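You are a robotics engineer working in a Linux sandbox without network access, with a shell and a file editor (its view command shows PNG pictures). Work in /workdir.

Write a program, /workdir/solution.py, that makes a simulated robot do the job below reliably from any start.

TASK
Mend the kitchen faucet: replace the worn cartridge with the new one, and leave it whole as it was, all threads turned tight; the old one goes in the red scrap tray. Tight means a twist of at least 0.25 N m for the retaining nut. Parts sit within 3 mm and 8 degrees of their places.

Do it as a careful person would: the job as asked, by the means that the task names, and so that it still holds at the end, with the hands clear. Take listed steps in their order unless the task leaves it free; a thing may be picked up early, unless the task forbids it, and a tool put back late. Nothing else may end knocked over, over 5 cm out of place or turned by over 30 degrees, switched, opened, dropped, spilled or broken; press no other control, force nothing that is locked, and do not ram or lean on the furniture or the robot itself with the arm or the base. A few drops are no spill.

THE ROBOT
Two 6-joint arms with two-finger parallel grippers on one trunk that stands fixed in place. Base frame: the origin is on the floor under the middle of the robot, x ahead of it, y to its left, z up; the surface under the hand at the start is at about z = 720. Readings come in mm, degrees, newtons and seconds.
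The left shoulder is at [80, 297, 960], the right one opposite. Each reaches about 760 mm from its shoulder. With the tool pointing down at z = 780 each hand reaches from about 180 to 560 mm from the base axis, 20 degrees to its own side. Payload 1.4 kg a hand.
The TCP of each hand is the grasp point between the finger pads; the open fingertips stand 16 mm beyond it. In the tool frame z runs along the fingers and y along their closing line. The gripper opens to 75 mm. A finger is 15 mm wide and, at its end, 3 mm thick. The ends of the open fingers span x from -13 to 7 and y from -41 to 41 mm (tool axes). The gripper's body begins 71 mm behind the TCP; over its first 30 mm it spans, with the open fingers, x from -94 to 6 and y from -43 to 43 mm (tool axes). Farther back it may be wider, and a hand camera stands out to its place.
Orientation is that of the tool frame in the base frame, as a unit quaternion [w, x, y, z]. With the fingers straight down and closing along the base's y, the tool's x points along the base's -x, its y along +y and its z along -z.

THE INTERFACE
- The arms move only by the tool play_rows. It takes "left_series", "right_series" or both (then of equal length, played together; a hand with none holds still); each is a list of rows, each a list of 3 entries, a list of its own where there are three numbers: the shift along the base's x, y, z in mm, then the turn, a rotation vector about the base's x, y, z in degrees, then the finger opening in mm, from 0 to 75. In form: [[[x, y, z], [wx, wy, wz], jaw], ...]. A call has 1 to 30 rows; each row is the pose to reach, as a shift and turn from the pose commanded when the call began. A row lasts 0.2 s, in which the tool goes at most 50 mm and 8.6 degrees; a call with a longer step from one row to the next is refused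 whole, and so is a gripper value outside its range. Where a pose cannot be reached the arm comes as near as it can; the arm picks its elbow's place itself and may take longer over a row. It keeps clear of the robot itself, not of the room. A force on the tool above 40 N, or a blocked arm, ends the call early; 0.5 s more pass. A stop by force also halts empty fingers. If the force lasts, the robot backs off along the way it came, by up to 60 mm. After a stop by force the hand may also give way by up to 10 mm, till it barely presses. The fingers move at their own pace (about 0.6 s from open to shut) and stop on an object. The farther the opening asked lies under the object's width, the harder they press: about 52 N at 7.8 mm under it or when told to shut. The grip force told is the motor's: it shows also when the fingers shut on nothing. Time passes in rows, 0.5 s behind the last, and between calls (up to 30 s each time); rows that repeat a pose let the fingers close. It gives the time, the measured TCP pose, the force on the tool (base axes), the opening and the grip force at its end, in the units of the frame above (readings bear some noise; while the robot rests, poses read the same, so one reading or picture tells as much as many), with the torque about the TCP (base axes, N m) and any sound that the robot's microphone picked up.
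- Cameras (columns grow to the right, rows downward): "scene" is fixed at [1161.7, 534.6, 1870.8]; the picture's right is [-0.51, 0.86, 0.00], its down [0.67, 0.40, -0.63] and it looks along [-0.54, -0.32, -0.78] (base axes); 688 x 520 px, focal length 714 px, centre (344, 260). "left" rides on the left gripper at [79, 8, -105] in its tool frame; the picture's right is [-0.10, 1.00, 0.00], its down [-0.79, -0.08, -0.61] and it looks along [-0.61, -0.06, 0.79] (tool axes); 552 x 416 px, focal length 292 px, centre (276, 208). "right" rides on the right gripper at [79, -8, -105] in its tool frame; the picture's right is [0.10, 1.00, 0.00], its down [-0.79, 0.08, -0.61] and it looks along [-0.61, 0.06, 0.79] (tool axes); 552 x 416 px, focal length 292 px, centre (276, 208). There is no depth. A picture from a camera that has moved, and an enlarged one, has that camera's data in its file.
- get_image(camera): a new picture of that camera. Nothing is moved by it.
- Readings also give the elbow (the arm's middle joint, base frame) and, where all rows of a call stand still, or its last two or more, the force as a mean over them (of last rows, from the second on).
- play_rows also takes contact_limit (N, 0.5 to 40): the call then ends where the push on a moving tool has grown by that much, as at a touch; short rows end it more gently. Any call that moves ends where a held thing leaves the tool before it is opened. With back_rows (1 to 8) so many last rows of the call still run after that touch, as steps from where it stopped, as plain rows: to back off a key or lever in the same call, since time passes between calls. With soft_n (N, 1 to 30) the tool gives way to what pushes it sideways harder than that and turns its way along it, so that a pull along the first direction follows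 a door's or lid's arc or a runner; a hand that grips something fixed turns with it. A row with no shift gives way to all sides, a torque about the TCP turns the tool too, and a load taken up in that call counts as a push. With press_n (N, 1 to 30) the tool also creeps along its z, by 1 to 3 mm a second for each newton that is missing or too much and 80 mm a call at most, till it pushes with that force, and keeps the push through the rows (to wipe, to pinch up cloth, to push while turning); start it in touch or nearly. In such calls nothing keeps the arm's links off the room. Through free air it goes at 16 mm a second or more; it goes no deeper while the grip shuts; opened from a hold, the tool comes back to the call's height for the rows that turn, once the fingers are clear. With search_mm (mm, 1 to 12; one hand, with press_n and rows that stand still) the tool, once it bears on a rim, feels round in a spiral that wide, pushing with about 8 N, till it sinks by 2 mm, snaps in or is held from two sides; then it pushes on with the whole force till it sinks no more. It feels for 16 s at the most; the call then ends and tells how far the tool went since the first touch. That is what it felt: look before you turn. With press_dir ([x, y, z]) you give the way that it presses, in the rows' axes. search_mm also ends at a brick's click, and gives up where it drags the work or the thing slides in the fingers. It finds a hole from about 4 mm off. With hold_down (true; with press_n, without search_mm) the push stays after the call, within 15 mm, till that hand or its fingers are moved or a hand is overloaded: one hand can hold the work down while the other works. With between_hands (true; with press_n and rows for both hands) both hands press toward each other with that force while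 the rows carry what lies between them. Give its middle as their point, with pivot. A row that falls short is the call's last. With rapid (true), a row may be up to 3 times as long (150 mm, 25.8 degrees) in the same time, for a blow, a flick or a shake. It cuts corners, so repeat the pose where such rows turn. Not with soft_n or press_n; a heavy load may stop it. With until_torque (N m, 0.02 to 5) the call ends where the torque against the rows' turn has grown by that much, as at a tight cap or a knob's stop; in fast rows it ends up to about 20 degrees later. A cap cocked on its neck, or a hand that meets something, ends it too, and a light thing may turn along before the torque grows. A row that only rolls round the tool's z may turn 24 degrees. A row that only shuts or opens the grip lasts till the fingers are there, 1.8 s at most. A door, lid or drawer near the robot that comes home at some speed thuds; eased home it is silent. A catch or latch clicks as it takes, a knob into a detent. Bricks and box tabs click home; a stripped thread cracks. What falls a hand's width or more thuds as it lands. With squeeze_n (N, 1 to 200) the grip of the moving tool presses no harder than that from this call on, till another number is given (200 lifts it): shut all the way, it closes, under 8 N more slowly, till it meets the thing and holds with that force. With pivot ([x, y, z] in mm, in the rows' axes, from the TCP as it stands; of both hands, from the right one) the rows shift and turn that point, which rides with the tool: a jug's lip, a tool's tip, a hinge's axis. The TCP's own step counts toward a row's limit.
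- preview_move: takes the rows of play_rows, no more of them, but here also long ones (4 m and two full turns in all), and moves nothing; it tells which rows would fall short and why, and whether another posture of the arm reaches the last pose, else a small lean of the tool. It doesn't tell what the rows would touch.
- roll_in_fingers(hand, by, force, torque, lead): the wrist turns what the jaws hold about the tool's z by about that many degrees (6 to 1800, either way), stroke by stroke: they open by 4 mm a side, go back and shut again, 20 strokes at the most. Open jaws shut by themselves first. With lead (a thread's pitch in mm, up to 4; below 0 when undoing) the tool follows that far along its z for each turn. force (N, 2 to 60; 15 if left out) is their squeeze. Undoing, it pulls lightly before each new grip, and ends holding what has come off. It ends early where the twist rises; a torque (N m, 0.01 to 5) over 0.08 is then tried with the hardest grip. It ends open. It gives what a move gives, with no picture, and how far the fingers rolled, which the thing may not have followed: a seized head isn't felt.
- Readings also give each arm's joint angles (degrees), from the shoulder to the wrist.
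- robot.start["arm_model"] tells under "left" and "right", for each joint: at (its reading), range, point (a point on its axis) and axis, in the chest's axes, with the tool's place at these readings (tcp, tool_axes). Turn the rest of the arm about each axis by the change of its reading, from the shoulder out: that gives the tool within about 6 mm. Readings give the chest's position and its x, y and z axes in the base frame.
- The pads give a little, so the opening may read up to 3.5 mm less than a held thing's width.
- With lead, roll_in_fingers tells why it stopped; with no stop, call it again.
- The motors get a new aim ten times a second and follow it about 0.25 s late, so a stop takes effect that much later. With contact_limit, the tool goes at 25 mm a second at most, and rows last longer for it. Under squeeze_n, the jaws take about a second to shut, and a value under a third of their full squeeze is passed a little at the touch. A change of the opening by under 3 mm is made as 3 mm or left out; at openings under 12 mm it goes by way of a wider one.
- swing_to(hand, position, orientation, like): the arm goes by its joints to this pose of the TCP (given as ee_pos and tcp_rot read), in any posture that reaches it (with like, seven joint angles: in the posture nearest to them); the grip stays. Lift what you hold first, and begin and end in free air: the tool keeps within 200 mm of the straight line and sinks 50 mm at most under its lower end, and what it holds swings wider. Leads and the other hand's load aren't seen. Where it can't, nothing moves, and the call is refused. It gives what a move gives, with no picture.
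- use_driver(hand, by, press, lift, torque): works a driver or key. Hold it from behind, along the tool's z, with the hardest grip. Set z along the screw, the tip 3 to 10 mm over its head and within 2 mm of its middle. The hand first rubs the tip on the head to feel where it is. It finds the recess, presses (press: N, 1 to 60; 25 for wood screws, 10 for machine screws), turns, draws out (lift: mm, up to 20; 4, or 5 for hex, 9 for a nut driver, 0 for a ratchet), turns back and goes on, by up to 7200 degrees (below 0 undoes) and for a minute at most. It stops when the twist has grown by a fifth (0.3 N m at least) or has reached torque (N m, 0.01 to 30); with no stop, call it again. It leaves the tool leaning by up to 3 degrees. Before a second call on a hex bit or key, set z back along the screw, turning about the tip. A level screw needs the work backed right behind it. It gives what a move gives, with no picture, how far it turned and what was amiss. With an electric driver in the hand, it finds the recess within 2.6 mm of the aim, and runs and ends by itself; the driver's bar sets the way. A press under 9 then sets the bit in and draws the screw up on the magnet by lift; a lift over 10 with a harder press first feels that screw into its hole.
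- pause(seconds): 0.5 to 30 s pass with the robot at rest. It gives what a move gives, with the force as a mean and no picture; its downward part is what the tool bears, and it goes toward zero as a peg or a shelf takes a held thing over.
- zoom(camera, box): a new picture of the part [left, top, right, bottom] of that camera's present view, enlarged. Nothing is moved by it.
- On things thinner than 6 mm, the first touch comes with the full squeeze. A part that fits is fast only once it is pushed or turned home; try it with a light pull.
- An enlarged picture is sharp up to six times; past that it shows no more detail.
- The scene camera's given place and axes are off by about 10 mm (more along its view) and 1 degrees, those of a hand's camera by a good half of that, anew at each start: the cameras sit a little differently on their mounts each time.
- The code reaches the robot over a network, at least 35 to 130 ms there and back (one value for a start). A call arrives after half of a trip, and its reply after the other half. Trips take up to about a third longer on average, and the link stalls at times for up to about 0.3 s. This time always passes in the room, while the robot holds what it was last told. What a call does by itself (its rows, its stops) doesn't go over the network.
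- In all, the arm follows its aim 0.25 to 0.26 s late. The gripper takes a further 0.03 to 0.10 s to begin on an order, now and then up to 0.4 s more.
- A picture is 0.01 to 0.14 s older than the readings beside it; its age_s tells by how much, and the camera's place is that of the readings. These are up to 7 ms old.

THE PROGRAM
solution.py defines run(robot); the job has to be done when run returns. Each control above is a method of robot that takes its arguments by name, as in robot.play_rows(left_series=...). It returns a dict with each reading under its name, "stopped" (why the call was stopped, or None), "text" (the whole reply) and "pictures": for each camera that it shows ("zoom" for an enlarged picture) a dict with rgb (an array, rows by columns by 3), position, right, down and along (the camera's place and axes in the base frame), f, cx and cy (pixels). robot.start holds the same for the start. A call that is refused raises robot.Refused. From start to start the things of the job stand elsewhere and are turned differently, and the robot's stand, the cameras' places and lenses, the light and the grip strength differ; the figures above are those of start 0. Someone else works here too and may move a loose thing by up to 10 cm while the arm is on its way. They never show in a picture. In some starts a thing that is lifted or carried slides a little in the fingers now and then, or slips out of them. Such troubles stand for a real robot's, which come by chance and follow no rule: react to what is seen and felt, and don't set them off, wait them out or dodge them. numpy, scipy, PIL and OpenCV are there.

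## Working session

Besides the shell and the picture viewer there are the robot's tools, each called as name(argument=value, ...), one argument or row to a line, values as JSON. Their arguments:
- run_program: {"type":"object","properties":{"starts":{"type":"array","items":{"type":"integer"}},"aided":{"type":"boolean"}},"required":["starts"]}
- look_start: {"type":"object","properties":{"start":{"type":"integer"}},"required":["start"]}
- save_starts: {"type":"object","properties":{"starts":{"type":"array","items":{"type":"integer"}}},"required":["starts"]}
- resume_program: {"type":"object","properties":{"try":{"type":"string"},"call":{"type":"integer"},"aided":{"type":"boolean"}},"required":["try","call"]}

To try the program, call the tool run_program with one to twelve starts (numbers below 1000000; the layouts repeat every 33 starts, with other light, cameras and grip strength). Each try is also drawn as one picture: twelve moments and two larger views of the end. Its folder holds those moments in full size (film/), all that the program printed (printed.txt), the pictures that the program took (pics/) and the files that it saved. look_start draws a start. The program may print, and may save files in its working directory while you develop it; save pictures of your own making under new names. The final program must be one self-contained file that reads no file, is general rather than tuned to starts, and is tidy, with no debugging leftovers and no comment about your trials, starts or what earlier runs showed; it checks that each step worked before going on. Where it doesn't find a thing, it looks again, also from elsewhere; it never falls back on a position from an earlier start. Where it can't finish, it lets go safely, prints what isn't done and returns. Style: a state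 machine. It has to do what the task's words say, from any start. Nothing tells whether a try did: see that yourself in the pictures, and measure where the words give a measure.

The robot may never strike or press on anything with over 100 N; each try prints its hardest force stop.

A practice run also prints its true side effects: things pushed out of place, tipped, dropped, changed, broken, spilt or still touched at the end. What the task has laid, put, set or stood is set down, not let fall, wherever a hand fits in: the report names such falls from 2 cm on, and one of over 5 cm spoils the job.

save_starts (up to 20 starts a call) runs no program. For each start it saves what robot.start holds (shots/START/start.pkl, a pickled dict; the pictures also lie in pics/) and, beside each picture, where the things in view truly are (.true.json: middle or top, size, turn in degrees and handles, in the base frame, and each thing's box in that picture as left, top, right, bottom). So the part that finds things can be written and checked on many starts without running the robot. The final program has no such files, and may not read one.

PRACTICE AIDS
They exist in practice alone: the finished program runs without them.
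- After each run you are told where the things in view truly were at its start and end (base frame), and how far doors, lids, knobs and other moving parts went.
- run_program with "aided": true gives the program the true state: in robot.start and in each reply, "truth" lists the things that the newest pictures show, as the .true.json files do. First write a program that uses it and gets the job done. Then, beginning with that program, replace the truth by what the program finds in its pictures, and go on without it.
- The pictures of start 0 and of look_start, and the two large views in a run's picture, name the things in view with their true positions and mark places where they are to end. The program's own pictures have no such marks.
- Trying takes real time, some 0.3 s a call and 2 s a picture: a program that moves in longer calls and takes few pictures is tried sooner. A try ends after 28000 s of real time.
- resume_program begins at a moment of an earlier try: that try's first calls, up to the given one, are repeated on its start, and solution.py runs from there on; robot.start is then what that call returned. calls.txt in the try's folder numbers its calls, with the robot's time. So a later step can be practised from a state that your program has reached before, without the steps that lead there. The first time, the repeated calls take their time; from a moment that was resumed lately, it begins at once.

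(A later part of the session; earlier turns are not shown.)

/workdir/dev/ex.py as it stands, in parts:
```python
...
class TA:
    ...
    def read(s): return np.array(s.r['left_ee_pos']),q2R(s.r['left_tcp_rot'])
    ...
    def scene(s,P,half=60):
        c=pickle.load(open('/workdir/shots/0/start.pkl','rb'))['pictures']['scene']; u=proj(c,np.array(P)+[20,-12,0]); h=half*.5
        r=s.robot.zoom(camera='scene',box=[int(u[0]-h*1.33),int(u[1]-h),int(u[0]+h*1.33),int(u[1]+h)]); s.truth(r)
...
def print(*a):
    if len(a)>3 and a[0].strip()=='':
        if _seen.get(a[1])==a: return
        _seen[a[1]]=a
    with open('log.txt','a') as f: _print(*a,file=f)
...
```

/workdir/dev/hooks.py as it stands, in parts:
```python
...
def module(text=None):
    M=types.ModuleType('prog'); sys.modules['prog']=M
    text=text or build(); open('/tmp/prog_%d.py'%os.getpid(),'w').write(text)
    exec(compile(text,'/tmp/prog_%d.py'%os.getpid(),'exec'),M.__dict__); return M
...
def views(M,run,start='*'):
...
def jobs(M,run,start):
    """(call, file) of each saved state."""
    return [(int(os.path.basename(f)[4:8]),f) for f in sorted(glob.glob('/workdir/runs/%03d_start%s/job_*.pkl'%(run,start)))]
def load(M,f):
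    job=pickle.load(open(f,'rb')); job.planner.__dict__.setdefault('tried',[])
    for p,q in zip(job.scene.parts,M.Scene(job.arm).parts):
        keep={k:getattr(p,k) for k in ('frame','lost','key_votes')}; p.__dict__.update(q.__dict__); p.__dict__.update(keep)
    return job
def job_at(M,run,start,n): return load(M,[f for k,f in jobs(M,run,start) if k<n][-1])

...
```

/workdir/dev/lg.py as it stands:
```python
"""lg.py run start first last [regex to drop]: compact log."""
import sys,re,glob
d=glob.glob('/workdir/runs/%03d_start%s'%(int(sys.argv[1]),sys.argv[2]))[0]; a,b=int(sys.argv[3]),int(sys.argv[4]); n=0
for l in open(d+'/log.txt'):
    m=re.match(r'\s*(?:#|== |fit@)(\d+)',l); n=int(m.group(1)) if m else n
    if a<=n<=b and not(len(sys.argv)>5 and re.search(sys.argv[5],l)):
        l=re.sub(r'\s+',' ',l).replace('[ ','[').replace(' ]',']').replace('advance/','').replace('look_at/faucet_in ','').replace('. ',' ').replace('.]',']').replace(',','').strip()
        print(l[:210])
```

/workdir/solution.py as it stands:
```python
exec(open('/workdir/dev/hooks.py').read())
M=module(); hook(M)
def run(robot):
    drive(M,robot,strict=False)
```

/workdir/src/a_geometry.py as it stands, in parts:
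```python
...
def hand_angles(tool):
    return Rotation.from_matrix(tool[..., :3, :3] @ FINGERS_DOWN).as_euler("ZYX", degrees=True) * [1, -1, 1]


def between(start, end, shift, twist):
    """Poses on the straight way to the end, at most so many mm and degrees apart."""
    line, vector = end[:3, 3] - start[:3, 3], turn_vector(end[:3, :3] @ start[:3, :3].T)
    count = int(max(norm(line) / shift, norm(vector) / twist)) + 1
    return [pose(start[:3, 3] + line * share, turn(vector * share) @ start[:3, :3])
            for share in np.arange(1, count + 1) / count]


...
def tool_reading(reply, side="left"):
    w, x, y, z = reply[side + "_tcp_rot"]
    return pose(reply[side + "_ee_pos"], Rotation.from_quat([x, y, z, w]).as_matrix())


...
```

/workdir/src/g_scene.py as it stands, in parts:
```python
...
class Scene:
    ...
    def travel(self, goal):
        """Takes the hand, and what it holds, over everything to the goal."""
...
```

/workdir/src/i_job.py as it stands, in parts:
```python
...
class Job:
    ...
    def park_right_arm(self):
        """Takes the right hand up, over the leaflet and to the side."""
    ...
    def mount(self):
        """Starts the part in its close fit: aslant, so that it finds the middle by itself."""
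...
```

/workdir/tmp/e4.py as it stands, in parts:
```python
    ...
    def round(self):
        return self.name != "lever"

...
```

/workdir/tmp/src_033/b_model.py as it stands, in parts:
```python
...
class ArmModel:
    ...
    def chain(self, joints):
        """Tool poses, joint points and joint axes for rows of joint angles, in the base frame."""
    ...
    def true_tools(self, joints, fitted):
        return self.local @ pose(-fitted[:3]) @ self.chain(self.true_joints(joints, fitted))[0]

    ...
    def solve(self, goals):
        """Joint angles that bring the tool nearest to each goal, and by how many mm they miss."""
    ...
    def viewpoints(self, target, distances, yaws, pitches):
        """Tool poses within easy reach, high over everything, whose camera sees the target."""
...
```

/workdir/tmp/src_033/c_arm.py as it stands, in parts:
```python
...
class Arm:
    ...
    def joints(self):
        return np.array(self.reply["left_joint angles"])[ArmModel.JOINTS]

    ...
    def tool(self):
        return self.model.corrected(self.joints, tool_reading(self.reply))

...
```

```bash
cd /workdir; python dev/lg.py 37 24 0 50; echo; python dev/lg.py 37 27 232 285 'group'
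```

```text
== 0 PARK_RIGHT_ARM [cpu 0]
== 1 CALIBRATE [cpu 0]
#2 6s calibrate/find_faucet p [399.6 138.3 247.9] [-10 3.9 -0.2] e [-0.4 -1.7 -2.1] F [-1.1 1.3 0.2] Mz -0.03 gap 74.9
#4 9s calibrate/calibrate p [-138.8 64 188.8] [-22.3 34.7 0] e [-1.2 1.6 -0.2] F [1.6 -0.4 -0.1] Mz 0.01 gap 74.9
#6 12s calibrate/calibrate p [-12.3 151.7 190.3] [-82.8 34.9 0.5] e [1.8 2 1.6] F [-2.7 -0.1 -1.3] Mz 0.02 gap 74.9
#8 17s calibrate/calibrate p [-163.1 -7.7 188.9] [37.6 35.1 -0.4] e [-1 -2.2 0.6] F [0.5 0.2 0.3] Mz -0.03 gap 74.9
#10 23s calibrate/calibrate p [-7.5 -13.4 201.1] [-121 -14.8 -0.4] e [-0.6 0.7 -2] F [1.5 -0.5 0.1] Mz 0.02 gap 74.9
#12 27s calibrate/calibrate p [27.9 -16.7 153.3] [-44.6 9.8 9.3] e [23.1 -37.3 -52.2] F [-21.3 10.0 -7.6] Mz 0.0 gap 74.9 stops so far: 1 the hardest at 40 N stopped in row 14 (left hand): the force on the tool
!! TROUBLE Trouble('the hand met something on its way')
== 12 RECOVER [cpu 2]
== 12 CALIBRATE [cpu 2]
#13 28s calibrate/find_faucet p [18.4 -12.2 145] [-44.6 7 8.2] e [133.5 -29.1 -104] F [2.3 -0.9 -0.8] Mz 0.02 gap 74.9 left hand out of reach approached as far as the arm can: row 2 (row 2: the arm can't take t
!! TROUBLE Trouble('the arm cannot get where it should')
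== 13 RECOVER [cpu 2]
== 13 CALIBRATE [cpu 2]
#14 30s calibrate/find_faucet p [24.9 -24 230.8] [-39.1 17.7 9.5] e [138.9 -40.5 -15.5] F [-8.9 3.4 -5.7] Mz 0.0 gap 74.9 stops so far: 3 the hardest at 40 N stopped in row 6 (left hand): the force on the tool 
!! TROUBLE Trouble('the hand met something on its way')
== 14 RECOVER [cpu 2]
== 14 CALIBRATE [cpu 2]
#15 32s calibrate/find_faucet p [-120.1 21 256.8] [-10.2 3.4 0.5] e [-4.7 3.2 6.4] F [2.0 -1.3 0.6] Mz -0.01 gap 74.9 stops so far: 3 the hardest at 40 N
#17 34s calibrate/calibrate p [-137.5 67.2 190.4] [-23.5 34.9 -0.3] e [-1.4 0.8 1.9] F [0.2 -1.4 -0.2] Mz -0.03 gap 74.9 stops so far: 3 the hardest at 40 N
#19 37s calibrate/calibrate p [-165.1 -0.7 187.2] [35.9 35.1 -0.2] e [-0.9 -0.1 0.8] F [-0.5 -0.4 -0.4] Mz -0.03 gap 74.9 stops so far: 3 the hardest at 40 N
#21 42s calibrate/calibrate p [-8.6 152.7 190.8] [-84 35 0.4] e [2 1.7 2] F [-0.7 0.1 -0.5] Mz 0.02 gap 74.9 stops so far: 3 the hardest at 40 N
#23 45s calibrate/calibrate p [-6.7 -12.5 209.4] [-123.4 -15.5 -0.2] e [-1.1 1.7 4.2] F [-1.1 -0.4 0.3] Mz 0.02 gap 74.9 stops so far: 3 the hardest at 40 N
#26 53s calibrate/calibrate p [-87.2 36.3 190.9] [75.5 -14.5 0.1] e [-2.8 -0.3 -2.3] F [1.5 -0.5 -0.9] Mz -0.04 gap 74.9 stops so far: 3 the hardest at 40 N
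#28 58s calibrate/calibrate p [-113 61 216.1] [-63.6 14.8 -0.3] e [0.3 0.7 -0.6] F [0.4 -1.2 -0.4] Mz 0.0 gap 74.9 stops so far: 3 the hardest at 40 N
#30 61s calibrate/calibrate p [57.4 120.3 220] [-63.9 15.3 0.7] e [-2.1 -3.4 -2.2] F [-2.8 0.7 -1.0] Mz 0.01 gap 74.9 stops so far: 3 the hardest at 40 N
fit@18 calibrate/faucet_in group [3.11 0.52 3.33] [-0 -0 0] score 0.05 n 378
fit@20 calibrate/faucet_in group [3.12 -4.04 1.94] [-0.1 0.1 -0] score 0.12 n 486
fit@22 calibrate/faucet_in group [-0.34 -1.89 3.86] [0 0.4 0.1] score 0.13 n 489
fit@24 calibrate/faucet_in group [-0.65 0.4 1.75] [0.1 -0 -0] score 0.85 n 305
fit@27 calibrate/faucet_in group [-0.54 4.92 0.78] [-0 0.1 0] score 0.07 n 367
fit@29 calibrate/faucet_in group [-1.7 4.07 -2.88] [-0 -0 0] score 0.12 n 439
fit@31 calibrate/faucet_in group [4 0.84 -0.24] [-0.1 0 -0] score 0.25 n 422
!! TROUBLE Trouble('the faucet could not be measured')
== 31 RECOVER [cpu 8]
== 31 CALIBRATE [cpu 8]
#32 70s calibrate/find_faucet p [-129.7 19 250.9] [-10.3 3.5 -0.3] e [0.9 0 1.7] F [1.5 -0.9 -0.6] Mz -0.03 gap 74.9 stops so far: 3 the hardest at 40 N
#34 72s calibrate/find_faucet p [-130.4 20.8 249.5] [-49.5 9.8 -0] e [-0.1 2 -0.3] F [1.2 -0.2 -0.1] Mz 0.01 gap 74.9 stops so far: 3 the hardest at 40 N
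#36 75s calibrate/find_faucet p [-180.2 -123.4 252.9] [-30.4 10.9 -0.3] e [0 -1.8 2] F [-1.0 0.9 -0.9] Mz -0.01 gap 74.9 stops so far: 3 the hardest at 40 N
#38 78s calibrate/find_faucet p [-150.8 180.3 251.8] [0 10.1 0.4] e [-0.4 1.7 1.2] F [-1.2 0.1 -0.3] Mz 0.0 gap 74.9 stops so far: 3 the hardest at 40 N
#40 81s calibrate/find_faucet p [-82.6 18.6 252.5] [-10.3 25 -0.2] e [-2.2 0 1.9] F [-1.8 0.9 -0.3] Mz -0.02 gap 74.9 stops so far: 3 the hardest at 40 N
#42 83s calibrate/find_faucet p [-227.4 19.7 247.3] [-19.9 -4.7 0.3] e [2.7 0.9 -2.6] F [0.6 0.4 0.2] Mz 0.01 gap 74.9 stops so far: 3 the hardest at 40 N
!! TROUBLE Trouble('the faucet is nowhere to be seen')
== 43 RECOVER [cpu 8]
== 43 CALIBRATE [cpu 8]
#44 85s calibrate/find_faucet p [-129.7 18.2 253.9] [-10.1 4 -0.5] e [0.9 -0.7 3.9] F [-1.2 0.6 -0.1] Mz -0.02 gap 74.9 stops so far: 3 the hardest at 40 N
#46 88s calibrate/find_faucet p [-130.4 19.8 247.5] [-49.5 9.6 0.1] e [-0.1 1.2 -2.1] F [1.1 -0.9 -0.2] Mz 0.02 gap 74.9 stops so far: 3 the hardest at 40 N
#48 90s calibrate/find_faucet p [-179.1 -123.9 248.4] [-30.4 10.4 -0.2] e [1.2 -2.6 -1.1] F [-1.8 1.2 -0.5] Mz 0.0 gap 74.9 stops so far: 3 the hardest at 40 N
#50 94s calibrate/find_faucet p [-150.4 180.2 251] [0.1 10 0.5] e [0.1 1.5 1] F [-1.5 -0.4 -0.6] Mz 0.03 gap 74.9 stops so far: 3 the hardest at 40 N

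#232 418s set_down/press p [-151.9 -153.3 58] [-71.2 12.4 -0] e [1.4 0.9 -11.5] F [-0.6 1.4 -1.2] Mz -0.01 gap 22.6
== 232 RELEASE worn cartridge [cpu 48]
#233 418s release/let_go p [-150.5 -154.6 60.1] [-71.1 12.7 0.1] e [2.8 -0.4 2.3] F [-0.1 -1.9 0.0] Mz 0.02 gap 22.6
#234 420s grip/rest p [-150.6 -154.5 59.9] [-71.1 12.7 0.1] e [2.7 -0.3 2.1] F [0.1 0.0 0.4] Mz -0.02 gap 43.7
#235 422s release/back_off p [-154.4 -147.8 114.7] [-71.1 12.5 0.1] e [1 -0.4 0.5] F [-0.3 0.1 -0.5] Mz 0.01 gap 43.7
== 235 CHECK worn cartridge [cpu 48]
fit@236 find/see [-149.06 -155.86 4.83] [49.6 0.3 -0.1] score 0.81 n 285
fit@236 find/see [-148.96 -156.39 3.51] [49.2 0.3 0.2] score 0.82 n 287
fit@236 find/see [-149.1 -155.64 5.36] [49.7 0.4 -0.2] score 0.82 n 285
fit@236 see/cartridge_turn [-149.03 -155.87 4.83] [49.5 0.3 -0.1] score 0.82 n 285
== 236 NEXT_STEP worn cartridge [cpu 50]
== 236 TAKE new cartridge [cpu 50]
#237 427s take p [101.9 -80.8 105.7] [-3.8 36.1 -0.3] e [1 -0 1.1] F [1.2 -0.1 0.8] Mz 0.0 gap 43.7
fit@238 take/see [124.34 -81.08 -1.17] [-43 0.2 0] score 0.79 n 264
fit@238 take/see [124.89 -81.11 -1.77] [-43 0.3 -0.1] score 0.77 n 264
fit@238 take/see [122.45 -81.13 0.88] [-43 -0.2 0.3] score 0.71 n 263
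fit@238 see/cartridge_turn [124.38 -81.06 -1.24] [-40 0.2 0] score 0.80 n 260
#239 432s take p [117.4 -80.4 57.6] [-3 36.2 0.3] e [0.3 0.4 2.4] F [-1.6 1.8 0.6] Mz 0.01 gap 43.7
fit@240 take/see [125.91 -80.46 -1.46] [-42.2 0.2 0.2] score 0.63 n 256
fit@240 take/see [126.52 -80.53 -1.78] [-41.7 0.2 0.1] score 0.64 n 255
fit@240 take/see [121.54 -80.6 -0.05] [-43.6 0 0.1] score 0.38 n 259
#241 433s take/settle p [121.9 -82.8 55.9] [-2.5 36.5 -0] e [1.5 -2.2 3.7] F [-2.8 1.5 -0.2] Mz -0.02 gap 43.7
#242 434s take/settle p [121.7 -81.5 53.6] [-2.5 36.2 0.3] e [1.4 -0.9 1.1] F [1.1 -0.7 0.0] Mz -0.02 gap 43.7
#243 435s take/settle p [119 -80 50] [-2.7 35.5 0.7] e [-1.1 0.5 -2.8] F [-1.3 1.1 -0.5] Mz 0.0 gap 43.7
#244 436s take/settle p [118 -78.9 49.8] [-2.6 35.4 0.7] e [-2.1 1.6 -3.1] F [2.1 -1.0 -0.5] Mz -0.03 gap 43.7
#245 438s grip/rest p [118.6 -78.9 51.9] [-2.3 35.6 0.5] e [-1.5 1.6 -0.9] F [0.6 0.9 -0.9] Mz -0.02 gap 0.0
!! TROUBLE Trouble('the fingers have not got the new cartridge')
== 245 RECOVER new cartridge [cpu 52]
#246 440s grip/rest p [120.5 -79.7 54.2] [-1.9 36.1 0.2] e [0.3 0.9 1.6] F [-2.0 1.4 -0.1] Mz -0.03 gap 44.0
#247 442s recover/back_off p [101 -79.1 101.6] [-2.3 35.9 0.5] e [-0.1 0.8 -2] F [2.3 -2.4 0.0] Mz 0.01 gap 44.0
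== 247 CHECK new cartridge [cpu 52]
fit@248 find/see [119.7 -87.57 -2.6] [-41.8 0 0] score 0.19 n 260
fit@248 find/see [125.55 -88.93 -5.72] [-42.2 0.1 0.2] score 0.19 n 260
fit@248 find/see [138.65 -86.41 6.06] [-42.3 0.3 0.1] score 0.31 n 260
#249 446s find/overlook p [15.3 -22.4 186.3] [-70.4 10.1 0.2] e [1.1 0.8 -1.4] F [2.3 -2.2 0.0] Mz -0.04 gap 44.0
fit@251 find/see [138.32 -77.27 -0.58] [-42.1 0.2 0.3] score 0.16 n 264
fit@251 find/see [140.03 -83.69 -4.02] [-42.2 0.2 0.1] score 0.13 n 264
fit@251 find/see [135.65 -75.15 2.75] [-42.4 0.1 0.3] score 0.18 n 264
#252 450s spotted/overlook p [24.4 -8.4 203.5] [-30.9 29.6 0.1] e [-1.7 1.1 -1.1] F [2.1 -1.2 1.4] Mz -0.02 gap 44.0
fit@254 spotted/identify [153.71 -88.28 -0.69] [25.5 0.1 0.3] score 0.81 n 282
fit@254 spotted/identify [153.19 -88.01 -0.07] [25.6 0 0.1] score 0.81 n 282
fit@254 spotted/identify [177.39 -161.07 21.1] [-119.1 89.5 -175.9] score 0.18 n 241
fit@254 spotted/identify [181.51 -160.45 21.09] [120.9 90 61.8] score 0.28 n 259
fit@254 spotted/identify [180.38 -159.76 19.54] [-30.5 76.3 -89.4] score 0.28 n 243
fit@255 spotted/see [153.08 -87.86 0.2] [25.6 -0 0] score 0.83 n 282
fit@255 spotted/see [154.57 -88.74 -1.77] [26.4 0.2 0.6] score 0.81 n 283
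fit@255 spotted/see [152.26 -87.36 1.17] [25.2 -0.1 -0.2] score 0.82 n 281
fit@255 see/cartridge_turn [153.09 -87.84 0.25] [28.7 -0.1 -0] score 0.84 n 284
== 255 TAKE new cartridge [cpu 59]
#256 458s take p [139 -65.4 105.8] [-53.7 40 0] e [1.6 0.7 2.6] F [-3.6 1.1 0.5] Mz 0.01 gap 44.0
fit@257 take/see [155.78 -88.66 -0.88] [27.6 -0 -0.1] score 0.80 n 290
fit@257 take/see [156.22 -89.17 -1.52] [27.3 -0.1 0.2] score 0.78 n 290
fit@257 take/see [153.14 -85.84 1.22] [25.8 0.2 -0.2] score 0.61 n 288
#258 462s take p [152 -82.7 59.1] [-53.2 40.6 0.6] e [1.2 -0.6 4.3] F [-2.6 1.1 0.5] Mz -0.04 gap 44.0
fit@259 take/see [156.44 -92.47 -1.71] [27.6 -0.1 0.1] score 0.67 n 264
fit@259 take/see [156.7 -92.82 -1.86] [27.7 -0.1 0.1] score 0.66 n 264
fit@259 take/see [154.68 -88.09 0.16] [27.9 -0.6 0.3] score 0.49 n 264
#260 464s take/settle p [153.4 -88.9 55.5] [-53.2 40.6 0.7] e [0.7 -1.4 3.8] F [-3.1 2.2 0.5] Mz 0.01 gap 44.0
#261 465s take/settle p [153.3 -87.2 53.1] [-52.7 40.2 0.1] e [0.7 0.4 1.2] F [-3.6 1.3 -0.3] Mz -0.01 gap 44.0
#262 466s take/settle p [153.1 -88.1 51.9] [-52.5 39.9 0.3] e [0.5 -0.5 -0] F [-3.7 1.9 1.7] Mz -0.02 gap 44.0
#263 467s grip/rest p [153.5 -86.3 51] [-52 39.7 0.1] e [0.9 1.3 -1] F [-3.1 0.4 0.4] Mz -0.03 gap 22.6
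== 263 LIFT new cartridge [cpu 61]
#264 469s lift p [150.7 -85.5 76.2] [-52 39.2 -0] e [-1.8 2.1 -5.7] F [-2.3 1.0 -0.4] Mz -0.01 gap 22.6
fit@265 lift/see_held [153.04 -90.52 24.5] [26.1 0.9 0.7] score 0.35 n 188
fit@265 lift/see_held [154.51 -92.11 25.83] [27.3 0.8 0.7] score 0.67 n 179
fit@265 lift/see_held [154.45 -92.03 25.83] [27.1 0.8 0.7] score 0.67 n 179
== 265 MOUNT new cartridge [cpu 62]
#266 472s mount p [131.2 -75.7 107] [-49.8 34.6 -2.8] e [140.9 -72.2 -44.1] F [0.4 -0.2 -2.0] Mz 0.0 gap 22.6 stops so far: 1 the hardest at 40 N stopped in row 4 (left hand): the force on the tool passed i
!! TROUBLE Trouble('the hand met something on its way')
== 266 RECOVER new cartridge [cpu 62]
== 266 LIFT new cartridge [cpu 62]
fit@267 lift/see_held [134.63 -83.22 60.28] [27.6 3 3.6] score 0.75 n 177
== 267 PUT_ASIDE new cartridge [cpu 62]
#268 474s put_aside p [113 -67 135.7] [-48.7 31.7 -4.3] e [-22 -119.9 37.4] F [-0.3 -0.2 -1.4] Mz -0.04 gap 22.6 stops so far: 2 the hardest at 40 N stopped in row 4 (left hand): the force on the tool passed i
!! TROUBLE Trouble('the hand met something on its way')
== 268 RECOVER new cartridge [cpu 62]
== 268 LIFT new cartridge [cpu 62]
fit@269 lift/see_held [115.11 -73.19 88.88] [28.1 4.6 5.9] score 0.74 n 177
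== 269 PUT_ASIDE new cartridge [cpu 63]
#270 478s put_aside p [140.8 47.3 105.7] [-10.4 41.5 1.4] e [5.6 -2.4 12.2] F [0.4 0.1 -0.7] Mz 0.0 gap 22.6 stops so far: 2 the hardest at 40 N
!! TROUBLE Trouble('something is in the place meant for the new cartridge')
== 271 RECOVER new cartridge [cpu 63]
== 271 LIFT new cartridge [cpu 63]
fit@272 lift/see_held [151.4 46.19 54.1] [69.8 -1.3 -1.4] score 0.68 n 177
== 272 PUT_ASIDE new cartridge [cpu 63]
#273 482s put_aside p [70.8 -110.4 97.3] [-10.5 40.5 1.1] e [0.2 -0.1 3] F [0.3 0.9 0.3] Mz 0.01 gap 22.6 stops so far: 2 the hardest at 40 N
fit@275 set_down/see_held [80.79 -111.32 45.87] [70 -0.9 0.1] score 0.70 n 177
#276 486s put_aside/set_down p [70.8 -110.1 63] [-10.1 41 0.7] e [1 -0.2 1.4] F [-1.2 1.1 0.2] Mz -0.03 gap 22.6 stops so far: 2 the hardest at 40 N
#277 488s set_down/press p [74.1 -113.3 50.2] [-9.7 41.9 0] e [4 -3.2 -11.2] F [-2.5 0.8 2.5] Mz 0.02 gap 22.6 stops so far: 2 the hardest at 40 N
== 277 RELEASE new cartridge [cpu 64]
#278 489s release/let_go p [74.4 -112.9 51] [-9.5 41.9 -0] e [4.3 -2.8 0.8] F [-0.4 0.4 0.9] Mz -0.01 gap 22.6 stops so far: 2 the hardest at 40 N
#279 491s grip/rest p [74.3 -112.6 50.7] [-9.7 41.9 0] e [4.2 -2.4 0.5] F [0.0 0.1 0.4] Mz -0.01 gap 43.7 stops so far: 2 the hardest at 40 N
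#280 492s release/back_off p [54.5 -108.8 96.4] [-10.2 41.7 0.3] e [4.5 -2.1 -3.3] F [2.1 -0.3 0.4] Mz -0.03 gap 43.7 stops so far: 2 the hardest at 40 N
== 280 CHECK new cartridge [cpu 64]
fit@281 find/see [84.17 -117.41 0.52] [69.6 -0 0] score 0.79 n 278
fit@281 find/see [88.71 -117.9 -2.21] [70.4 -0.3 -0] score 0.61 n 279
fit@281 find/see [83.77 -117.33 0.82] [69.8 -0 -0.1] score 0.80 n 278
== 281 TAKE new cartridge [cpu 65]
#282 496s take p [71 -108.4 104.5] [-30.4 28.4 0.7] e [3.3 -0.8 -3.6] F [2.8 -2.4 -0.7] Mz 0.03 gap 43.7 stops so far: 2 the hardest at 40 N
fit@283 take/see [87.23 -117.02 0.84] [69.8 0.2 -0.1] score 0.82 n 294
fit@283 take/see [87.43 -117.14 0.48] [69.7 0.1 0] score 0.82 n 294
fit@283 take/see [87.05 -116.91 1.14] [69.9 0.2 -0.3] score 0.83 n 294
fit@283 see/cartridge_turn [87.24 -117.02 0.85] [69.8 0.2 -0.2] score 0.82 n 294
#284 500s take p [83.3 -114.8 57.9] [-30.1 28.6 0.4] e [0.9 -1 0.1] F [-2.8 1.3 -0.8] Mz 0.0 gap 43.7 stops so far: 2 the hardest at 40 N
fit@285 take/see [87.85 -117.06 -1.11] [69.6 0.2 -0] score 0.68 n 288
fit@285 take/see [88.02 -117.15 -1.3] [69.5 0.1 0.1] score 0.67 n 288
fit@285 take/see [83.69 -113.34 2.89] [70.6 -0.2 -0.2] score 0.37 n 286
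```

```bash
cd /workdir; grep -h "^#1[234] " runs/037_start24/log.txt | cut -c1-900; grep -h "^#26[68] " runs/037_start27/log.txt | cut -c1-900; cat > tmp/p1.py <<'X'
exec(open('/workdir/dev/hooks.py').read())
M=module()
j=job_at(M,37,27,266); m=j.arm.model
print(j.state, 'shoulder',m.shoulder, j.arm.joints)
def play(poses,**o):
    pass
def follow(goals,**o):
    J,miss=m.solve(goals)
    for g,q,x in zip(goals,J,miss): print(g[:3,3].round(),M.hand_angles(g).round(),q.round(1),x.round(1))
    raise SystemExit
j.arm.follow=follow
try: j.mount()
except SystemExit: pass
print()
j=job_at(M,37,24,13); m=j.arm.model
print(j.state,'shoulder',m.shoulder,j.arm.joints,m.fitted)
V=views(M,37,24)
for v in V[:6]: print(v.n,v.joints,v.tool[:3,3].round(),M.hand_angles(v.tool).round())
X
python tmp/p1.py
```

```text
#12 27s calibrate/calibrate p [ 27.9 -16.7 153.3] [-44.6   9.8   9.3] e [ 23.1 -37.3 -52.2] F [-21.3, 10.0, -7.6] Mz 0.0 gap 74.9 stops so far: 1, the hardest at 40 N stopped in row 14 (left hand): the force on the tool passed 
#13 28s calibrate/find_faucet p [ 18.4 -12.2 145. ] [-44.6   7.    8.2] e [ 133.5  -29.1 -104. ] F [2.3, -0.9, -0.8] Mz 0.02 gap 74.9 left hand out of reach, approached as far as the arm can: row 2 (row 2: the arm can't take that pose from this posture; short by 12.0 mm and 1.0 degrees) stops so far: 2, the hardest at 40 N stopped in row 2 (left hand): the force on the tool passed i
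#14 30s calibrate/find_faucet p [ 24.9 -24.  230.8] [-39.1  17.7   9.5] e [138.9 -40.5 -15.5] F [-8.9, 3.4, -5.7] Mz 0.0 gap 74.9 stops so far: 3, the hardest at 40 N stopped in row 6 (left hand): the force on the tool passed i
#266 472s advance/mount p [131.2 -75.7 107. ] [-49.8  34.6  -2.8] e [140.9 -72.2 -44.1] F [0.4, -0.2, -2.0] Mz 0.0 gap 22.6 stops so far: 1, the hardest at 40 N stopped in row 4 (left hand): the force on the tool passed i
#268 474s advance/put_aside p [113.  -67.  135.7] [-48.7  31.7  -4.3] e [ -22.  -119.9   37.4] F [-0.3, -0.2, -1.4] Mz -0.04 gap 22.6 stops so far: 2, the hardest at 40 N stopped in row 4 (left hand): the force on the tool passed i
State.MOUNT shoulder [-397.67  233.14  194.77] [ 27.9  73.6  33.8  30.   76.4 -17.7]
[153. -88. 112.] [-52.  40.   0.] [ 27.9  74.3  24.6  37.8  76.1 -17.8] 0.0
[153. -88. 142.] [-52.  40.   0.] [ 27.9  72.8  21.   41.9  76.2 -17.6] 2.2
[153. -88. 173.] [-52.  40.   0.] [ 27.9  69.8  21.   43.4  76.3 -17.3] 5.7
[153. -88. 203.] [-52.  40.   0.] [ 27.9  66.8  21.   44.6  76.4 -17. ] 9.9
[135. -78. 203.] [-45.  40.   0.] [ 28.8  63.6  25.2  46.5  81.  -11.5] 0.0
[117. -69. 203.] [-39.  40.   0.] [29.8 51.1 49.1 34.2 86.1 -5.3] 0.0
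[ 99. -59. 203.] [-32.  40.   0.] [30.8 44.1 61.5 28.3 91.3  0.9] 0.0
[ 81. -49. 203.] [-25.  40.   0.] [32.  38.8 70.5 24.9 96.6  7.2] 0.0
[ 64. -40. 203.] [-18.  40.   0.] [ 33.2  34.4  77.5  23.1 101.9  13.6] 0.0
[ 46. -30. 203.] [-11.  40.   1.] [ 34.5  30.8  83.   22.8 107.1  20.2] 0.0
[ 28. -21. 203.] [-4. 40.  1.] [ 35.9  27.7  87.4  23.7 112.2  27.3] 0.0
[ 10. -11. 203.] [ 3. 40.  1.] [ 37.3  25.1  90.8  25.9 116.9  34.8] 0.0
[ -8.  -1. 203.] [10. 40.  1.] [ 38.6  23.   93.3  29.3 121.2  42.8] 0.0
[ -8.  -1. 178.] [10. 40.  1.] [ 38.6  24.4  97.3  23.9 121.2  42.8] 0.0
[ -8.  -1. 152.] [10. 40.  1.] [ 38.6  26.4 100.6  18.6 121.2  42.8] 0.0
[ -8.  -1. 152.] [10. 40.  1.] [ 38.6  26.4 100.6  18.6 121.2  42.8] 0.0
[ -8.  -1. 152.] [10. 40.  1.] [ 38.6  26.4 100.6  18.6 121.2  42.8] 0.0

State.CALIBRATE shoulder [-455.53  177.75  204.78] [ 24.9  66.   26.6  70.9  93.8 -17. ] [515.53 122.15 714.32   0.38   0.39   0.42   2.93   1.59  -2.15  -0.    -0.     0.08   0.03  -0.     0.     0.67   2.17  -3.01  -0.02  -0.12   0.01]
3 [24.2 29.8 69.1 77.3 90.7 14.1] [400. 139. 248.] [-10.   4.  -0.]
5 [ 20.2  -2.4 129.5  14.5  88.4   0.6] [-138.   64.  189.] [-22.  35.   0.]
7 [ -4.2  36.3  74.1  61.9  54.1 -83.1] [-12. 151. 190.] [-83.  35.   1.]
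9 [ 42.3  14.5 106.4  48.7 123.2  80.4] [-164.   -8.  188.] [38. 35. -0.]
11 [ 32.8  53.6  44.1  79.3 103.2 -85.5] [ -6. -15. 201.] [-121.  -15.   -0.]
16 [23.6 28.9 68.4 75.5 89.7 15.9] [-119.   21.  257.] [-10.   3.   0.]
```

```bash
cd /workdir; cat > tmp/p2.py <<'X'
exec(open('/workdir/dev/hooks.py').read())
M=module()
j=job_at(M,37,24,13); m=j.arm.model; a=j.arm
print(m.low,m.high)
V=views(M,37,24)[:5]
poses = m.viewpoints(50 * M.UP, (240, 280, 330), range(-100, 101, 20), range(-15, 40, 10))
apart = m.solve(poses)[0][:, None] - [view.joints for view in V]
goal=poses[M.norm(apart * [1.5, 1, 1, 1.5, 1, 0.6], axis=2).min(1).argmax()]
print(goal[:3,3],M.hand_angles(goal))
M.Arm.aim=property(lambda s:V[-1].tool); M.Arm.tool=M.Arm.aim
def follow(goals,**o):
    J,miss=m.solve(goals); T=m.true_tools(J,m.fitted)
    for g,q,x,t in zip(goals,J,miss,T): print(g[:3,3].round(),M.hand_angles(g).round(),q.round(1),x.round(1),t[:3,3].round(),M.hand_angles(t).round())
    raise SystemExit
a.follow=follow
j.scene.travel(goal)
X
python tmp/p2.py; grep -o "stopped in row.*" runs/03[3567]*/log.txt | sort | uniq -c | head
```

```text
[-146.  -86.   21.  -86.    4. -116.] [171. 116. 173.  86. 176. 116.]
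[  1.27  15.24 203.08] [ 78.68 -15.     0.  ]
[ -6. -15. 201.] [-121.  -15.   -0.] [ 32.8  54.3  42.3  80.1 103.  -85.7] 0.0 [ -6. -15. 201.] [-121.  -15.   -0.]
[ -6. -14. 201.] [-114.  -15.   -0.] [ 32.5  59.5  32.5  86.  102.9 -78.5] 1.2 [ -7. -13. 201.] [-114.  -15.    0.]
[ -6. -12. 201.] [-106.  -15.   -0.] [ 32.   66.   21.   86.  103.1 -69.6] 27.2 [ 13. -21. 195.] [-103.  -13.    7.]
[ -6. -11. 201.] [-99. -15.  -0.] [ 31.5  65.9  21.   86.  102.6 -63.7] 26.3 [  9. -18. 194.] [-96. -12.   9.]
[ -5. -10. 201.] [-92. -15.  -0.] [ 31.   65.7  21.   86.  102.  -57.8] 26.6 [  6. -15. 194.] [-90. -10.  10.]
[ -5.  -9. 201.] [-84. -15.  -0.] [ 30.3  65.5  21.   86.  101.2 -51.8] 27.9 [  3. -12. 194.] [-84.  -8.  10.]
[ -5.  -8. 201.] [-77. -15.  -0.] [ 29.6  65.3  21.   86.  100.2 -45.8] 30.1 [ -0.  -9. 194.] [-77.  -6.  11.]
[ -4.  -7. 201.] [-69. -15.  -0.] [ 28.7  65.1  21.   86.   99.  -39.7] 32.7 [ -3.  -6. 193.] [-70.  -4.  10.]
[ -4.  -6. 201.] [-62. -15.  -0.] [ 27.7  64.9  21.   86.   97.7 -33.5] 35.3 [ -6.  -3. 193.] [-63.  -2.  10.]
[ -4.  -5. 202.] [-55. -15.  -0.] [ 26.6  64.6  21.   86.   96.1 -27.3] 37.9 [ -8.  -1. 193.] [-56.  -0.   9.]
[ -4.  -4. 202.] [-47. -15.  -0.] [ 25.5  64.4  21.   86.   94.5 -20.8] 40.1 [-10.   1. 193.] [-49.   2.   7.]
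[ -3.  -2. 202.] [-40. -15.  -0.] [ 24.2  64.3  21.   86.   92.8 -14.3] 41.9 [-12.   2. 192.] [-41.   3.   6.]
[ -3.  -1. 202.] [-32. -15.  -0.] [22.9 64.1 21.  86.  91.  -7.7] 43.1 [-13.   3. 192.] [-33.   4.   3.]
[ -3.  -0. 202.] [-25. -15.  -0.] [21.6 64.1 21.  86.  89.2 -1. ] 43.7 [-13.   4. 192.] [-25.   5.   1.]
[ -2.   1. 202.] [-18. -15.  -0.] [20.3 64.1 21.  86.  87.3  5.7] 43.6 [-13.   5. 192.] [-17.   5.  -1.]
[ -2.   2. 202.] [-10. -15.  -0.] [18.9 64.1 21.  86.  85.5 12.3] 43.0 [-12.   5. 193.] [-9.  4. -4.]
[ -2.   3. 202.] [ -3. -15.  -0.] [17.6 64.2 21.  86.  83.7 18.9] 41.7 [-11.   5. 193.] [-1.  3. -6.]
[ -2.   4. 202.] [  5. -15.  -0.] [16.4 64.4 21.  86.  81.8 25.4] 39.9 [ -8.   5. 193.] [ 6.  2. -8.]
[ -1.   5. 202.] [ 12. -15.  -0.] [15.2 64.6 21.  86.  80.2 31.8] 37.7 [ -6.   5. 193.] [14. -0. -9.]
[ -1.   6. 202.] [ 19. -15.  -0.] [14.1 64.8 21.  86.  78.7 38. ] 35.2 [ -2.   5. 194.] [ 21.  -2. -10.]
[ -1.   7. 202.] [ 27. -15.  -0.] [13.2 65.  21.  86.  77.4 44.1] 32.8 [  1.   5. 194.] [ 28.  -4. -11.]
[ -0.   9. 203.] [ 34. -15.  -0.] [12.3 65.2 21.  86.  76.2 50.1] 30.5 [  5.   5. 195.] [ 34.  -7. -11.]
[ -0.  10. 203.] [ 42. -15.  -0.] [11.5 65.4 21.  86.  75.3 56.1] 28.8 [ 10.   5. 195.] [ 41.  -9. -11.]
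[  0.  11. 203.] [ 49. -15.  -0.] [10.9 65.6 21.  86.  74.5 62. ] 28.0 [ 14.   5. 195.] [ 47. -10. -10.]
[  0.  12. 203.] [ 56. -15.  -0.] [10.4 65.7 21.  86.  73.8 67.8] 28.4 [ 19.   6. 196.] [ 54. -12.  -9.]
[  1.  13. 203.] [ 64. -15.  -0.] [ 9.6 59.4 32.4 86.  73.8 76.4] 5.0 [ -1.  13. 202.] [ 64. -15.  -2.]
[  1.  14. 203.] [ 71. -15.  -0.] [ 9.3 58.3 34.4 85.6 73.6 82.8] 0.0 [  1.  14. 203.] [ 71. -15.  -0.]
[  1.  15. 203.] [ 79. -15.  -0.] [ 9.1 52.1 46.  78.3 73.4 90.2] 0.0 [  1.  15. 203.] [ 79. -15.  -0.]
[  1.  15. 203.] [ 79. -15.   0.] [ 9.1 52.1 46.  78.3 73.4 90.2] 0.0 [  1.  15. 203.] [ 79. -15.  -0.]
[  1.  15. 203.] [ 79. -15.   0.] [ 9.1 52.1 46.  78.3 73.4 90.2] 0.0 [  1.  15. 203.] [ 79. -15.  -0.]
[  1.  15. 203.] [ 79. -15.   0.] [ 9.1 52.1 46.  78.3 73.4 90.2] 0.0 [  1.  15. 203.] [ 79. -15.  -0.]
      1 runs/033_start11/log.txt:stopped in row 4 (left hand): the torque grew by the amount 
      1 runs/033_start35/log.txt:stopped in row 4 (left hand): the torque grew by the amount 
      1 runs/033_start37/log.txt:stopped in row 4 (left hand): the torque grew by the amount 
      1 runs/033_start37/log.txt:stopped in row 9 (left hand): the force on the tool changed 
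      1 runs/033_start38/log.txt:stopped in row 3 (left hand): the torque grew by the amount 
      1 runs/033_start43/log.txt:stopped in row 5 (left hand): the torque grew by the amount 
      1 runs/033_start45/log.txt:stopped in row 5 (left hand): the torque grew by the amount 
      1 runs/033_start48/log.txt:stopped in row 7 (left hand): the torque grew by the amount 
      1 runs/033_start49/log.txt:stopped in row 7 (left hand): the torque grew by the amount 
      1 runs/033_start50/log.txt:stopped in row 4 (left hand): the torque grew by the amount 
```

```bash
cd /workdir; cat > tmp/p3.py <<'X'
exec(open('/workdir/dev/hooks.py').read())
M=module()
for run,start in ((37,27),(37,24),(37,23),(37,28)):
    j=load(M,jobs(M,run,start)[-1][1]); m=j.arm.model
    V=views(M,run,start)
    J=np.array([v.joints for v in V]); T=m.chain(J)[0]; R=np.array([v.reading for v in V])
    d=(R-T)[:,:3,3]; print(start,'mean',d.mean(0),'max',abs(d).max(0), 'elbow min',np.sort(J[:,2])[:6])
    print(' points',m.points.round(), m.zero)
j=job_at(M,37,27,266); m=j.arm.model
for f in jobs(M,37,27):
    if 263<=f[0]<=272:
        j=load(M,f[1]); print(f[0],j.state.name,j.arm.joints,M.tool_reading(j.arm.reply)[:3,3]); 
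        if f[0]==266: print(j.arm.reply['text'])
for f in jobs(M,37,24):
    if 12<=f[0]<=14:
        j=load(M,f[1]); 
        if j.state.name=='RECOVER': print(f[0],j.arm.reply['text'])
X
python tmp/p3.py
```

```text
27 mean [-0.25  0.01 -0.04] max [2.06 1.55 5.53] elbow min [29.3 29.9 33.8 37.1 37.1 38.1]
 points [[  60.  300.  919.]
 [  78.  291.  960.]
 [ 109.  276. 1222.]
 [ 335.  163. 1219.]
 [ 371.  146. 1145.]
 [ 336.  163. 1110.]] [26.41  7.54 96.89 75.06 90.1  26.15]
24 mean [ 0.23  0.26 -0.24] max [1.23 1.3  0.86] elbow min [39.3 44.1 52.2 68.4 69.1 74.1]
 points [[  60.  300.  919.]
 [  80.  296.  960.]
 [ 116.  288. 1221.]
 [ 358.  239. 1270.]
 [ 398.  231. 1197.]
 [ 360.  239. 1161.]] [11.55  7.97 84.58 86.49 90.22 11.28]
23 mean [-0.28  0.34 -0.06] max [1.   1.15 0.8 ] elbow min [30.7 32.1 33.4 33.4 33.4 38. ]
 points [[  60.  300.  919.]
 [  79.  294.  960.]
 [ 141.  276. 1216.]
 [ 382.  203. 1219.]
 [ 420.  192. 1145.]
 [ 382.  203. 1109.]] [16.72 14.1  89.05 76.75 89.54 16.37]
28 mean [ 0.13  0.22 -0.09] max [1.39 0.98 1.22] elbow min [34.6 36.  36.  36.  39.3 44.9]
 points [[  60.  300.  919.]
 [  80.  298.  960.]
 [  87.  297. 1224.]
 [ 334.  268. 1270.]
 [ 372.  264. 1196.]
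 [ 333.  268. 1161.]] [ 6.58  1.59 91.58 87.15 89.76  6.3 ]
263 LIFT [ 27.9  75.9  35.2  25.9  76.4 -17.7] [630.3 -30.8 789.6]
265 MOUNT [ 27.9  73.6  33.8  30.   76.4 -17.7] [627.5 -30.  814.7]
266 RECOVER [ 27.9  71.4  29.3  41.6  76.5 -17.1] [608.7 -20.4 843.2]
t: 471.8
left_ee_pos: [608.7, -20.4, 843.2]
left_tcp_rot: [0.309, 0.395, 0.854, -0.14]
left_ft_force: [0.4, -0.2, -2.0]
left_moment: [0.04, 0.03, 0.0]
left_finger_gap: 22.6
left_gripper_force: 52.9
left_joint angles: [27.9, 71.4, 0.0, 29.3, 41.6, 76.5, -17.1]
left_elbow: [299.0, 172.9, 1044.1]
right_ee_pos: [240.4, -400.0, 1054.2]
right_tcp_rot: [0.205, 0.296, 0.931, -0.064]
right_ft_force: [0.1, -0.1, 1.3]
right_moment: [-0.01, 0.02, -0.01]
right_finger_gap: 75.1
right_gripper_force: 0.1
right_joint angles: [-28.2, -24.6, 0.0, 107.2, 72.7, 92.7, 6.4]
right_elbow: [-19.0, -258.0, 1199.9]
left joints allow a turn about the tool's z of: [100.0, -140.0]
chest position: [0.0, -0.1, 960.0]
chest axes: [[1.0, 0.0, 0.0], [0.0, 1.0, 0.0], [0.0, 0.0, 1.0]]
stops so far: 1, the hardest at 40 N
stopped in row 4 (left hand): the force on the tool passed its limit at 40 N (the readings are from after the stop); the commanded pose is now the measured one
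266 LIFT [ 27.9  71.4  29.3  41.6  76.5 -17.1] [608.7 -20.4 843.2]
t: 471.8
left_ee_pos: [608.7, -20.4, 843.2]
left_tcp_rot: [0.309, 0.395, 0.854, -0.14]
left_ft_force: [0.4, -0.2, -2.0]
left_moment: [0.04, 0.03, 0.0]
left_finger_gap: 22.6
left_gripper_force: 52.9
left_joint angles: [27.9, 71.4, 0.0, 29.3, 41.6, 76.5, -17.1]
left_elbow: [299.0, 172.9, 1044.1]
right_ee_pos: [240.4, -400.0, 1054.2]
right_tcp_rot: [0.205, 0.296, 0.931, -0.064]
right_ft_force: [0.1, -0.1, 1.3]
right_moment: [-0.01, 0.02, -0.01]
right_finger_gap: 75.1
right_gripper_force: 0.1
right_joint angles: [-28.2, -24.6, 0.0, 107.2, 72.7, 92.7, 6.4]
right_elbow: [-19.0, -258.0, 1199.9]
left joints allow a turn about the tool's z of: [100.0, -140.0]
chest position: [0.0, -0.1, 960.0]
chest axes: [[1.0, 0.0, 0.0], [0.0, 1.0, 0.0], [0.0, 0.0, 1.0]]
stops so far: 1, the hardest at 40 N
stopped in row 4 (left hand): the force on the tool passed its limit at 40 N (the readings are from after the stop); the commanded pose is now the measured one
267 PUT_ASIDE [ 27.9  71.4  29.3  41.6  76.5 -17.1] [608.7 -20.4 843.2]
268 RECOVER [ 28.   67.3  29.9  48.2  76.7 -16.7] [590.8 -11.7 870.4]
268 LIFT [ 28.   67.3  29.9  48.2  76.7 -16.7] [590.8 -11.7 870.4]
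269 PUT_ASIDE [ 28.   67.3  29.9  48.2  76.7 -16.7] [590.8 -11.7 870.4]
271 RECOVER [ 21.3  47.3  79.5   6.4 100.    9.7] [618.2 105.8 845.3]
271 LIFT [ 21.3  47.3  79.5   6.4 100.    9.7] [618.2 105.8 845.3]
272 PUT_ASIDE [ 21.3  47.3  79.5   6.4 100.    9.7] [618.2 105.8 845.3]
12 t: 27.1
left_ee_pos: [556.3, 96.5, 874.7]
left_tcp_rot: [0.145, 0.349, 0.926, 0.024]
left_ft_force: [-21.3, 10.0, -7.6]
left_moment: [-0.01, 0.02, 0.0]
left_finger_gap: 74.9
left_gripper_force: 0.1
left_joint angles: [24.9, 66.0, 0.0, 26.6, 70.9, 93.8, -17.0]
left_elbow: [296.9, 189.9, 1067.0]
right_ee_pos: [238.1, -400.4, 1055.7]
right_tcp_rot: [0.206, 0.295, 0.931, -0.067]
right_ft_force: [0.3, 0.0, 0.5]
right_moment: [0.02, -0.04, 0.01]
right_finger_gap: 74.9
right_gripper_force: 0.0
right_joint angles: [-28.2, -24.9, 0.0, 107.1, 73.0, 93.1, 6.4]
right_elbow: [-19.8, -257.1, 1199.0]
left joints allow a turn about the tool's z of: [100.0, -140.0]
chest position: [-0.0, -0.1, 960.0]
chest axes: [[1.0, 0.0, 0.0], [0.0, 1.0, 0.0], [0.0, 0.0, 1.0]]
stops so far: 1, the hardest at 40 N
stopped in row 14 (left hand): the force on the tool passed its limit at 40 N (the readings are from after the stop); the commanded pose is now the measured one
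13 t: 27.9
left_ee_pos: [546.9, 101.0, 865.6]
left_tcp_rot: [0.119, 0.352, 0.928, 0.025]
left_ft_force: [2.3, -0.9, -0.8]
left_moment: [-0.03, -0.01, 0.02]
left_finger_gap: 74.9
left_gripper_force: 0.1
left_joint angles: [24.8, 66.4, 0.0, 27.8, 72.4, 93.8, -17.1]
left_elbow: [297.9, 190.0, 1066.1]
left hand out of reach, approached as far as the arm can: row 2 (row 2: the arm can't take that pose from this posture; short by 12.0 mm and 1.0 degrees)
right_ee_pos: [238.1, -400.4, 1055.7]
right_tcp_rot: [0.206, 0.295, 0.931, -0.067]
right_ft_force: [0.9, -0.3, 0.1]
right_moment: [0.02, 0.0, 0.01]
right_finger_gap: 74.9
right_gripper_force: 0.1
right_joint angles: [-28.2, -24.9, 0.0, 107.1, 73.0, 93.1, 6.4]
right_elbow: [-19.8, -257.1, 1199.0]
left joints allow a turn about the tool's z of: [100.0, -140.0]
chest position: [-0.0, -0.1, 960.0]
chest axes: [[1.0, 0.0, 0.0], [0.0, 1.0, 0.0], [0.0, 0.0, 1.0]]
stops so far: 2, the hardest at 40 N
stopped in row 2 (left hand): the force on the tool passed its limit at 40 N (the readings are from after the stop); the commanded pose is now the measured one
14 t: 29.5
left_ee_pos: [552.3, 89.6, 954.1]
left_tcp_rot: [0.206, 0.296, 0.933, 0.005]
left_ft_force: [-8.9, 3.4, -5.7]
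left_moment: [0.0, -0.04, 0.0]
left_finger_gap: 74.9
left_gripper_force: 0.1
left_joint angles: [25.1, 57.8, 0.0, 25.1, 73.6, 93.7, -10.8]
left_elbow: [280.0, 197.0, 1100.9]
right_ee_pos: [238.0, -400.5, 1055.7]
right_tcp_rot: [0.206, 0.296, 0.93, -0.067]
right_ft_force: [1.0, -0.3, 0.3]
right_moment: [0.0, -0.01, -0.03]
right_finger_gap: 74.9
right_gripper_force: 0.0
right_joint angles: [-28.3, -24.9, 0.0, 107.2, 73.0, 93.1, 6.4]
right_elbow: [-19.8, -257.1, 1199.0]
left joints allow a turn about the tool's z of: [110.0, -130.0]
chest position: [-0.0, -0.1, 960.0]
chest axes: [[1.0, 0.0, 0.0], [0.0, 1.0, 0.0], [0.0, 0.0, 1.0]]
stops so far: 3, the hardest at 40 N
stopped in row 6 (left hand): the force on the tool passed its limit at 40 N (the readings are from after the stop); the commanded pose is now the measured one
```

```bash
cd /workdir; cat > solution.py <<'X'
exec(open('/workdir/dev/hooks.py').read())
M=module()
def run(robot):
    job=M.Job(robot); job.park_right_arm(); a=job.arm; m=a.model
    def go(q,n,**o):
        q0=a.joints; J=q0+np.outer(np.arange(1,n+1)/n,np.array(q)-q0)
        poses=[a.command]
        for g in m.chain(J)[0]: poses+=M.between(poses[-1],g,49,8.5)
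        try: return a.play(poses[1:],**o)
        except M.Trouble: return 'short'
    def q(sh,e,w=None): return [10,sh,e,150-sh-e,80,-10]
    go(q(40,60),15)
    for e in (42,38,35,32,29,26,23):
        res=[]
        for n in (3,10):
            for goal in (q(45,e),q(55,e),q(45,e),q(38,e+14),q(45,e),q(38,e+14)):
                r=go(goal,n); res.append('.' if r is True else 'S%.0f'%a.joints[2] if r is False else 'x')
                if r is not True: go(q(38,e+14),6)
            res.append('|')
        go(q(45,e),10)
        for lim in (12,):
            for goal in (q(48,e),q(45,e+6),q(48,e)):
                r=go(goal,4,contact_limit=lim); res.append('.' if r is True else 'c')
        print(e,' '.join(res),'z',a.reply['left_ee_pos'][2],'F',a.reply['left_ft_force'],a.joints)
X
```

```text
(no output)
```

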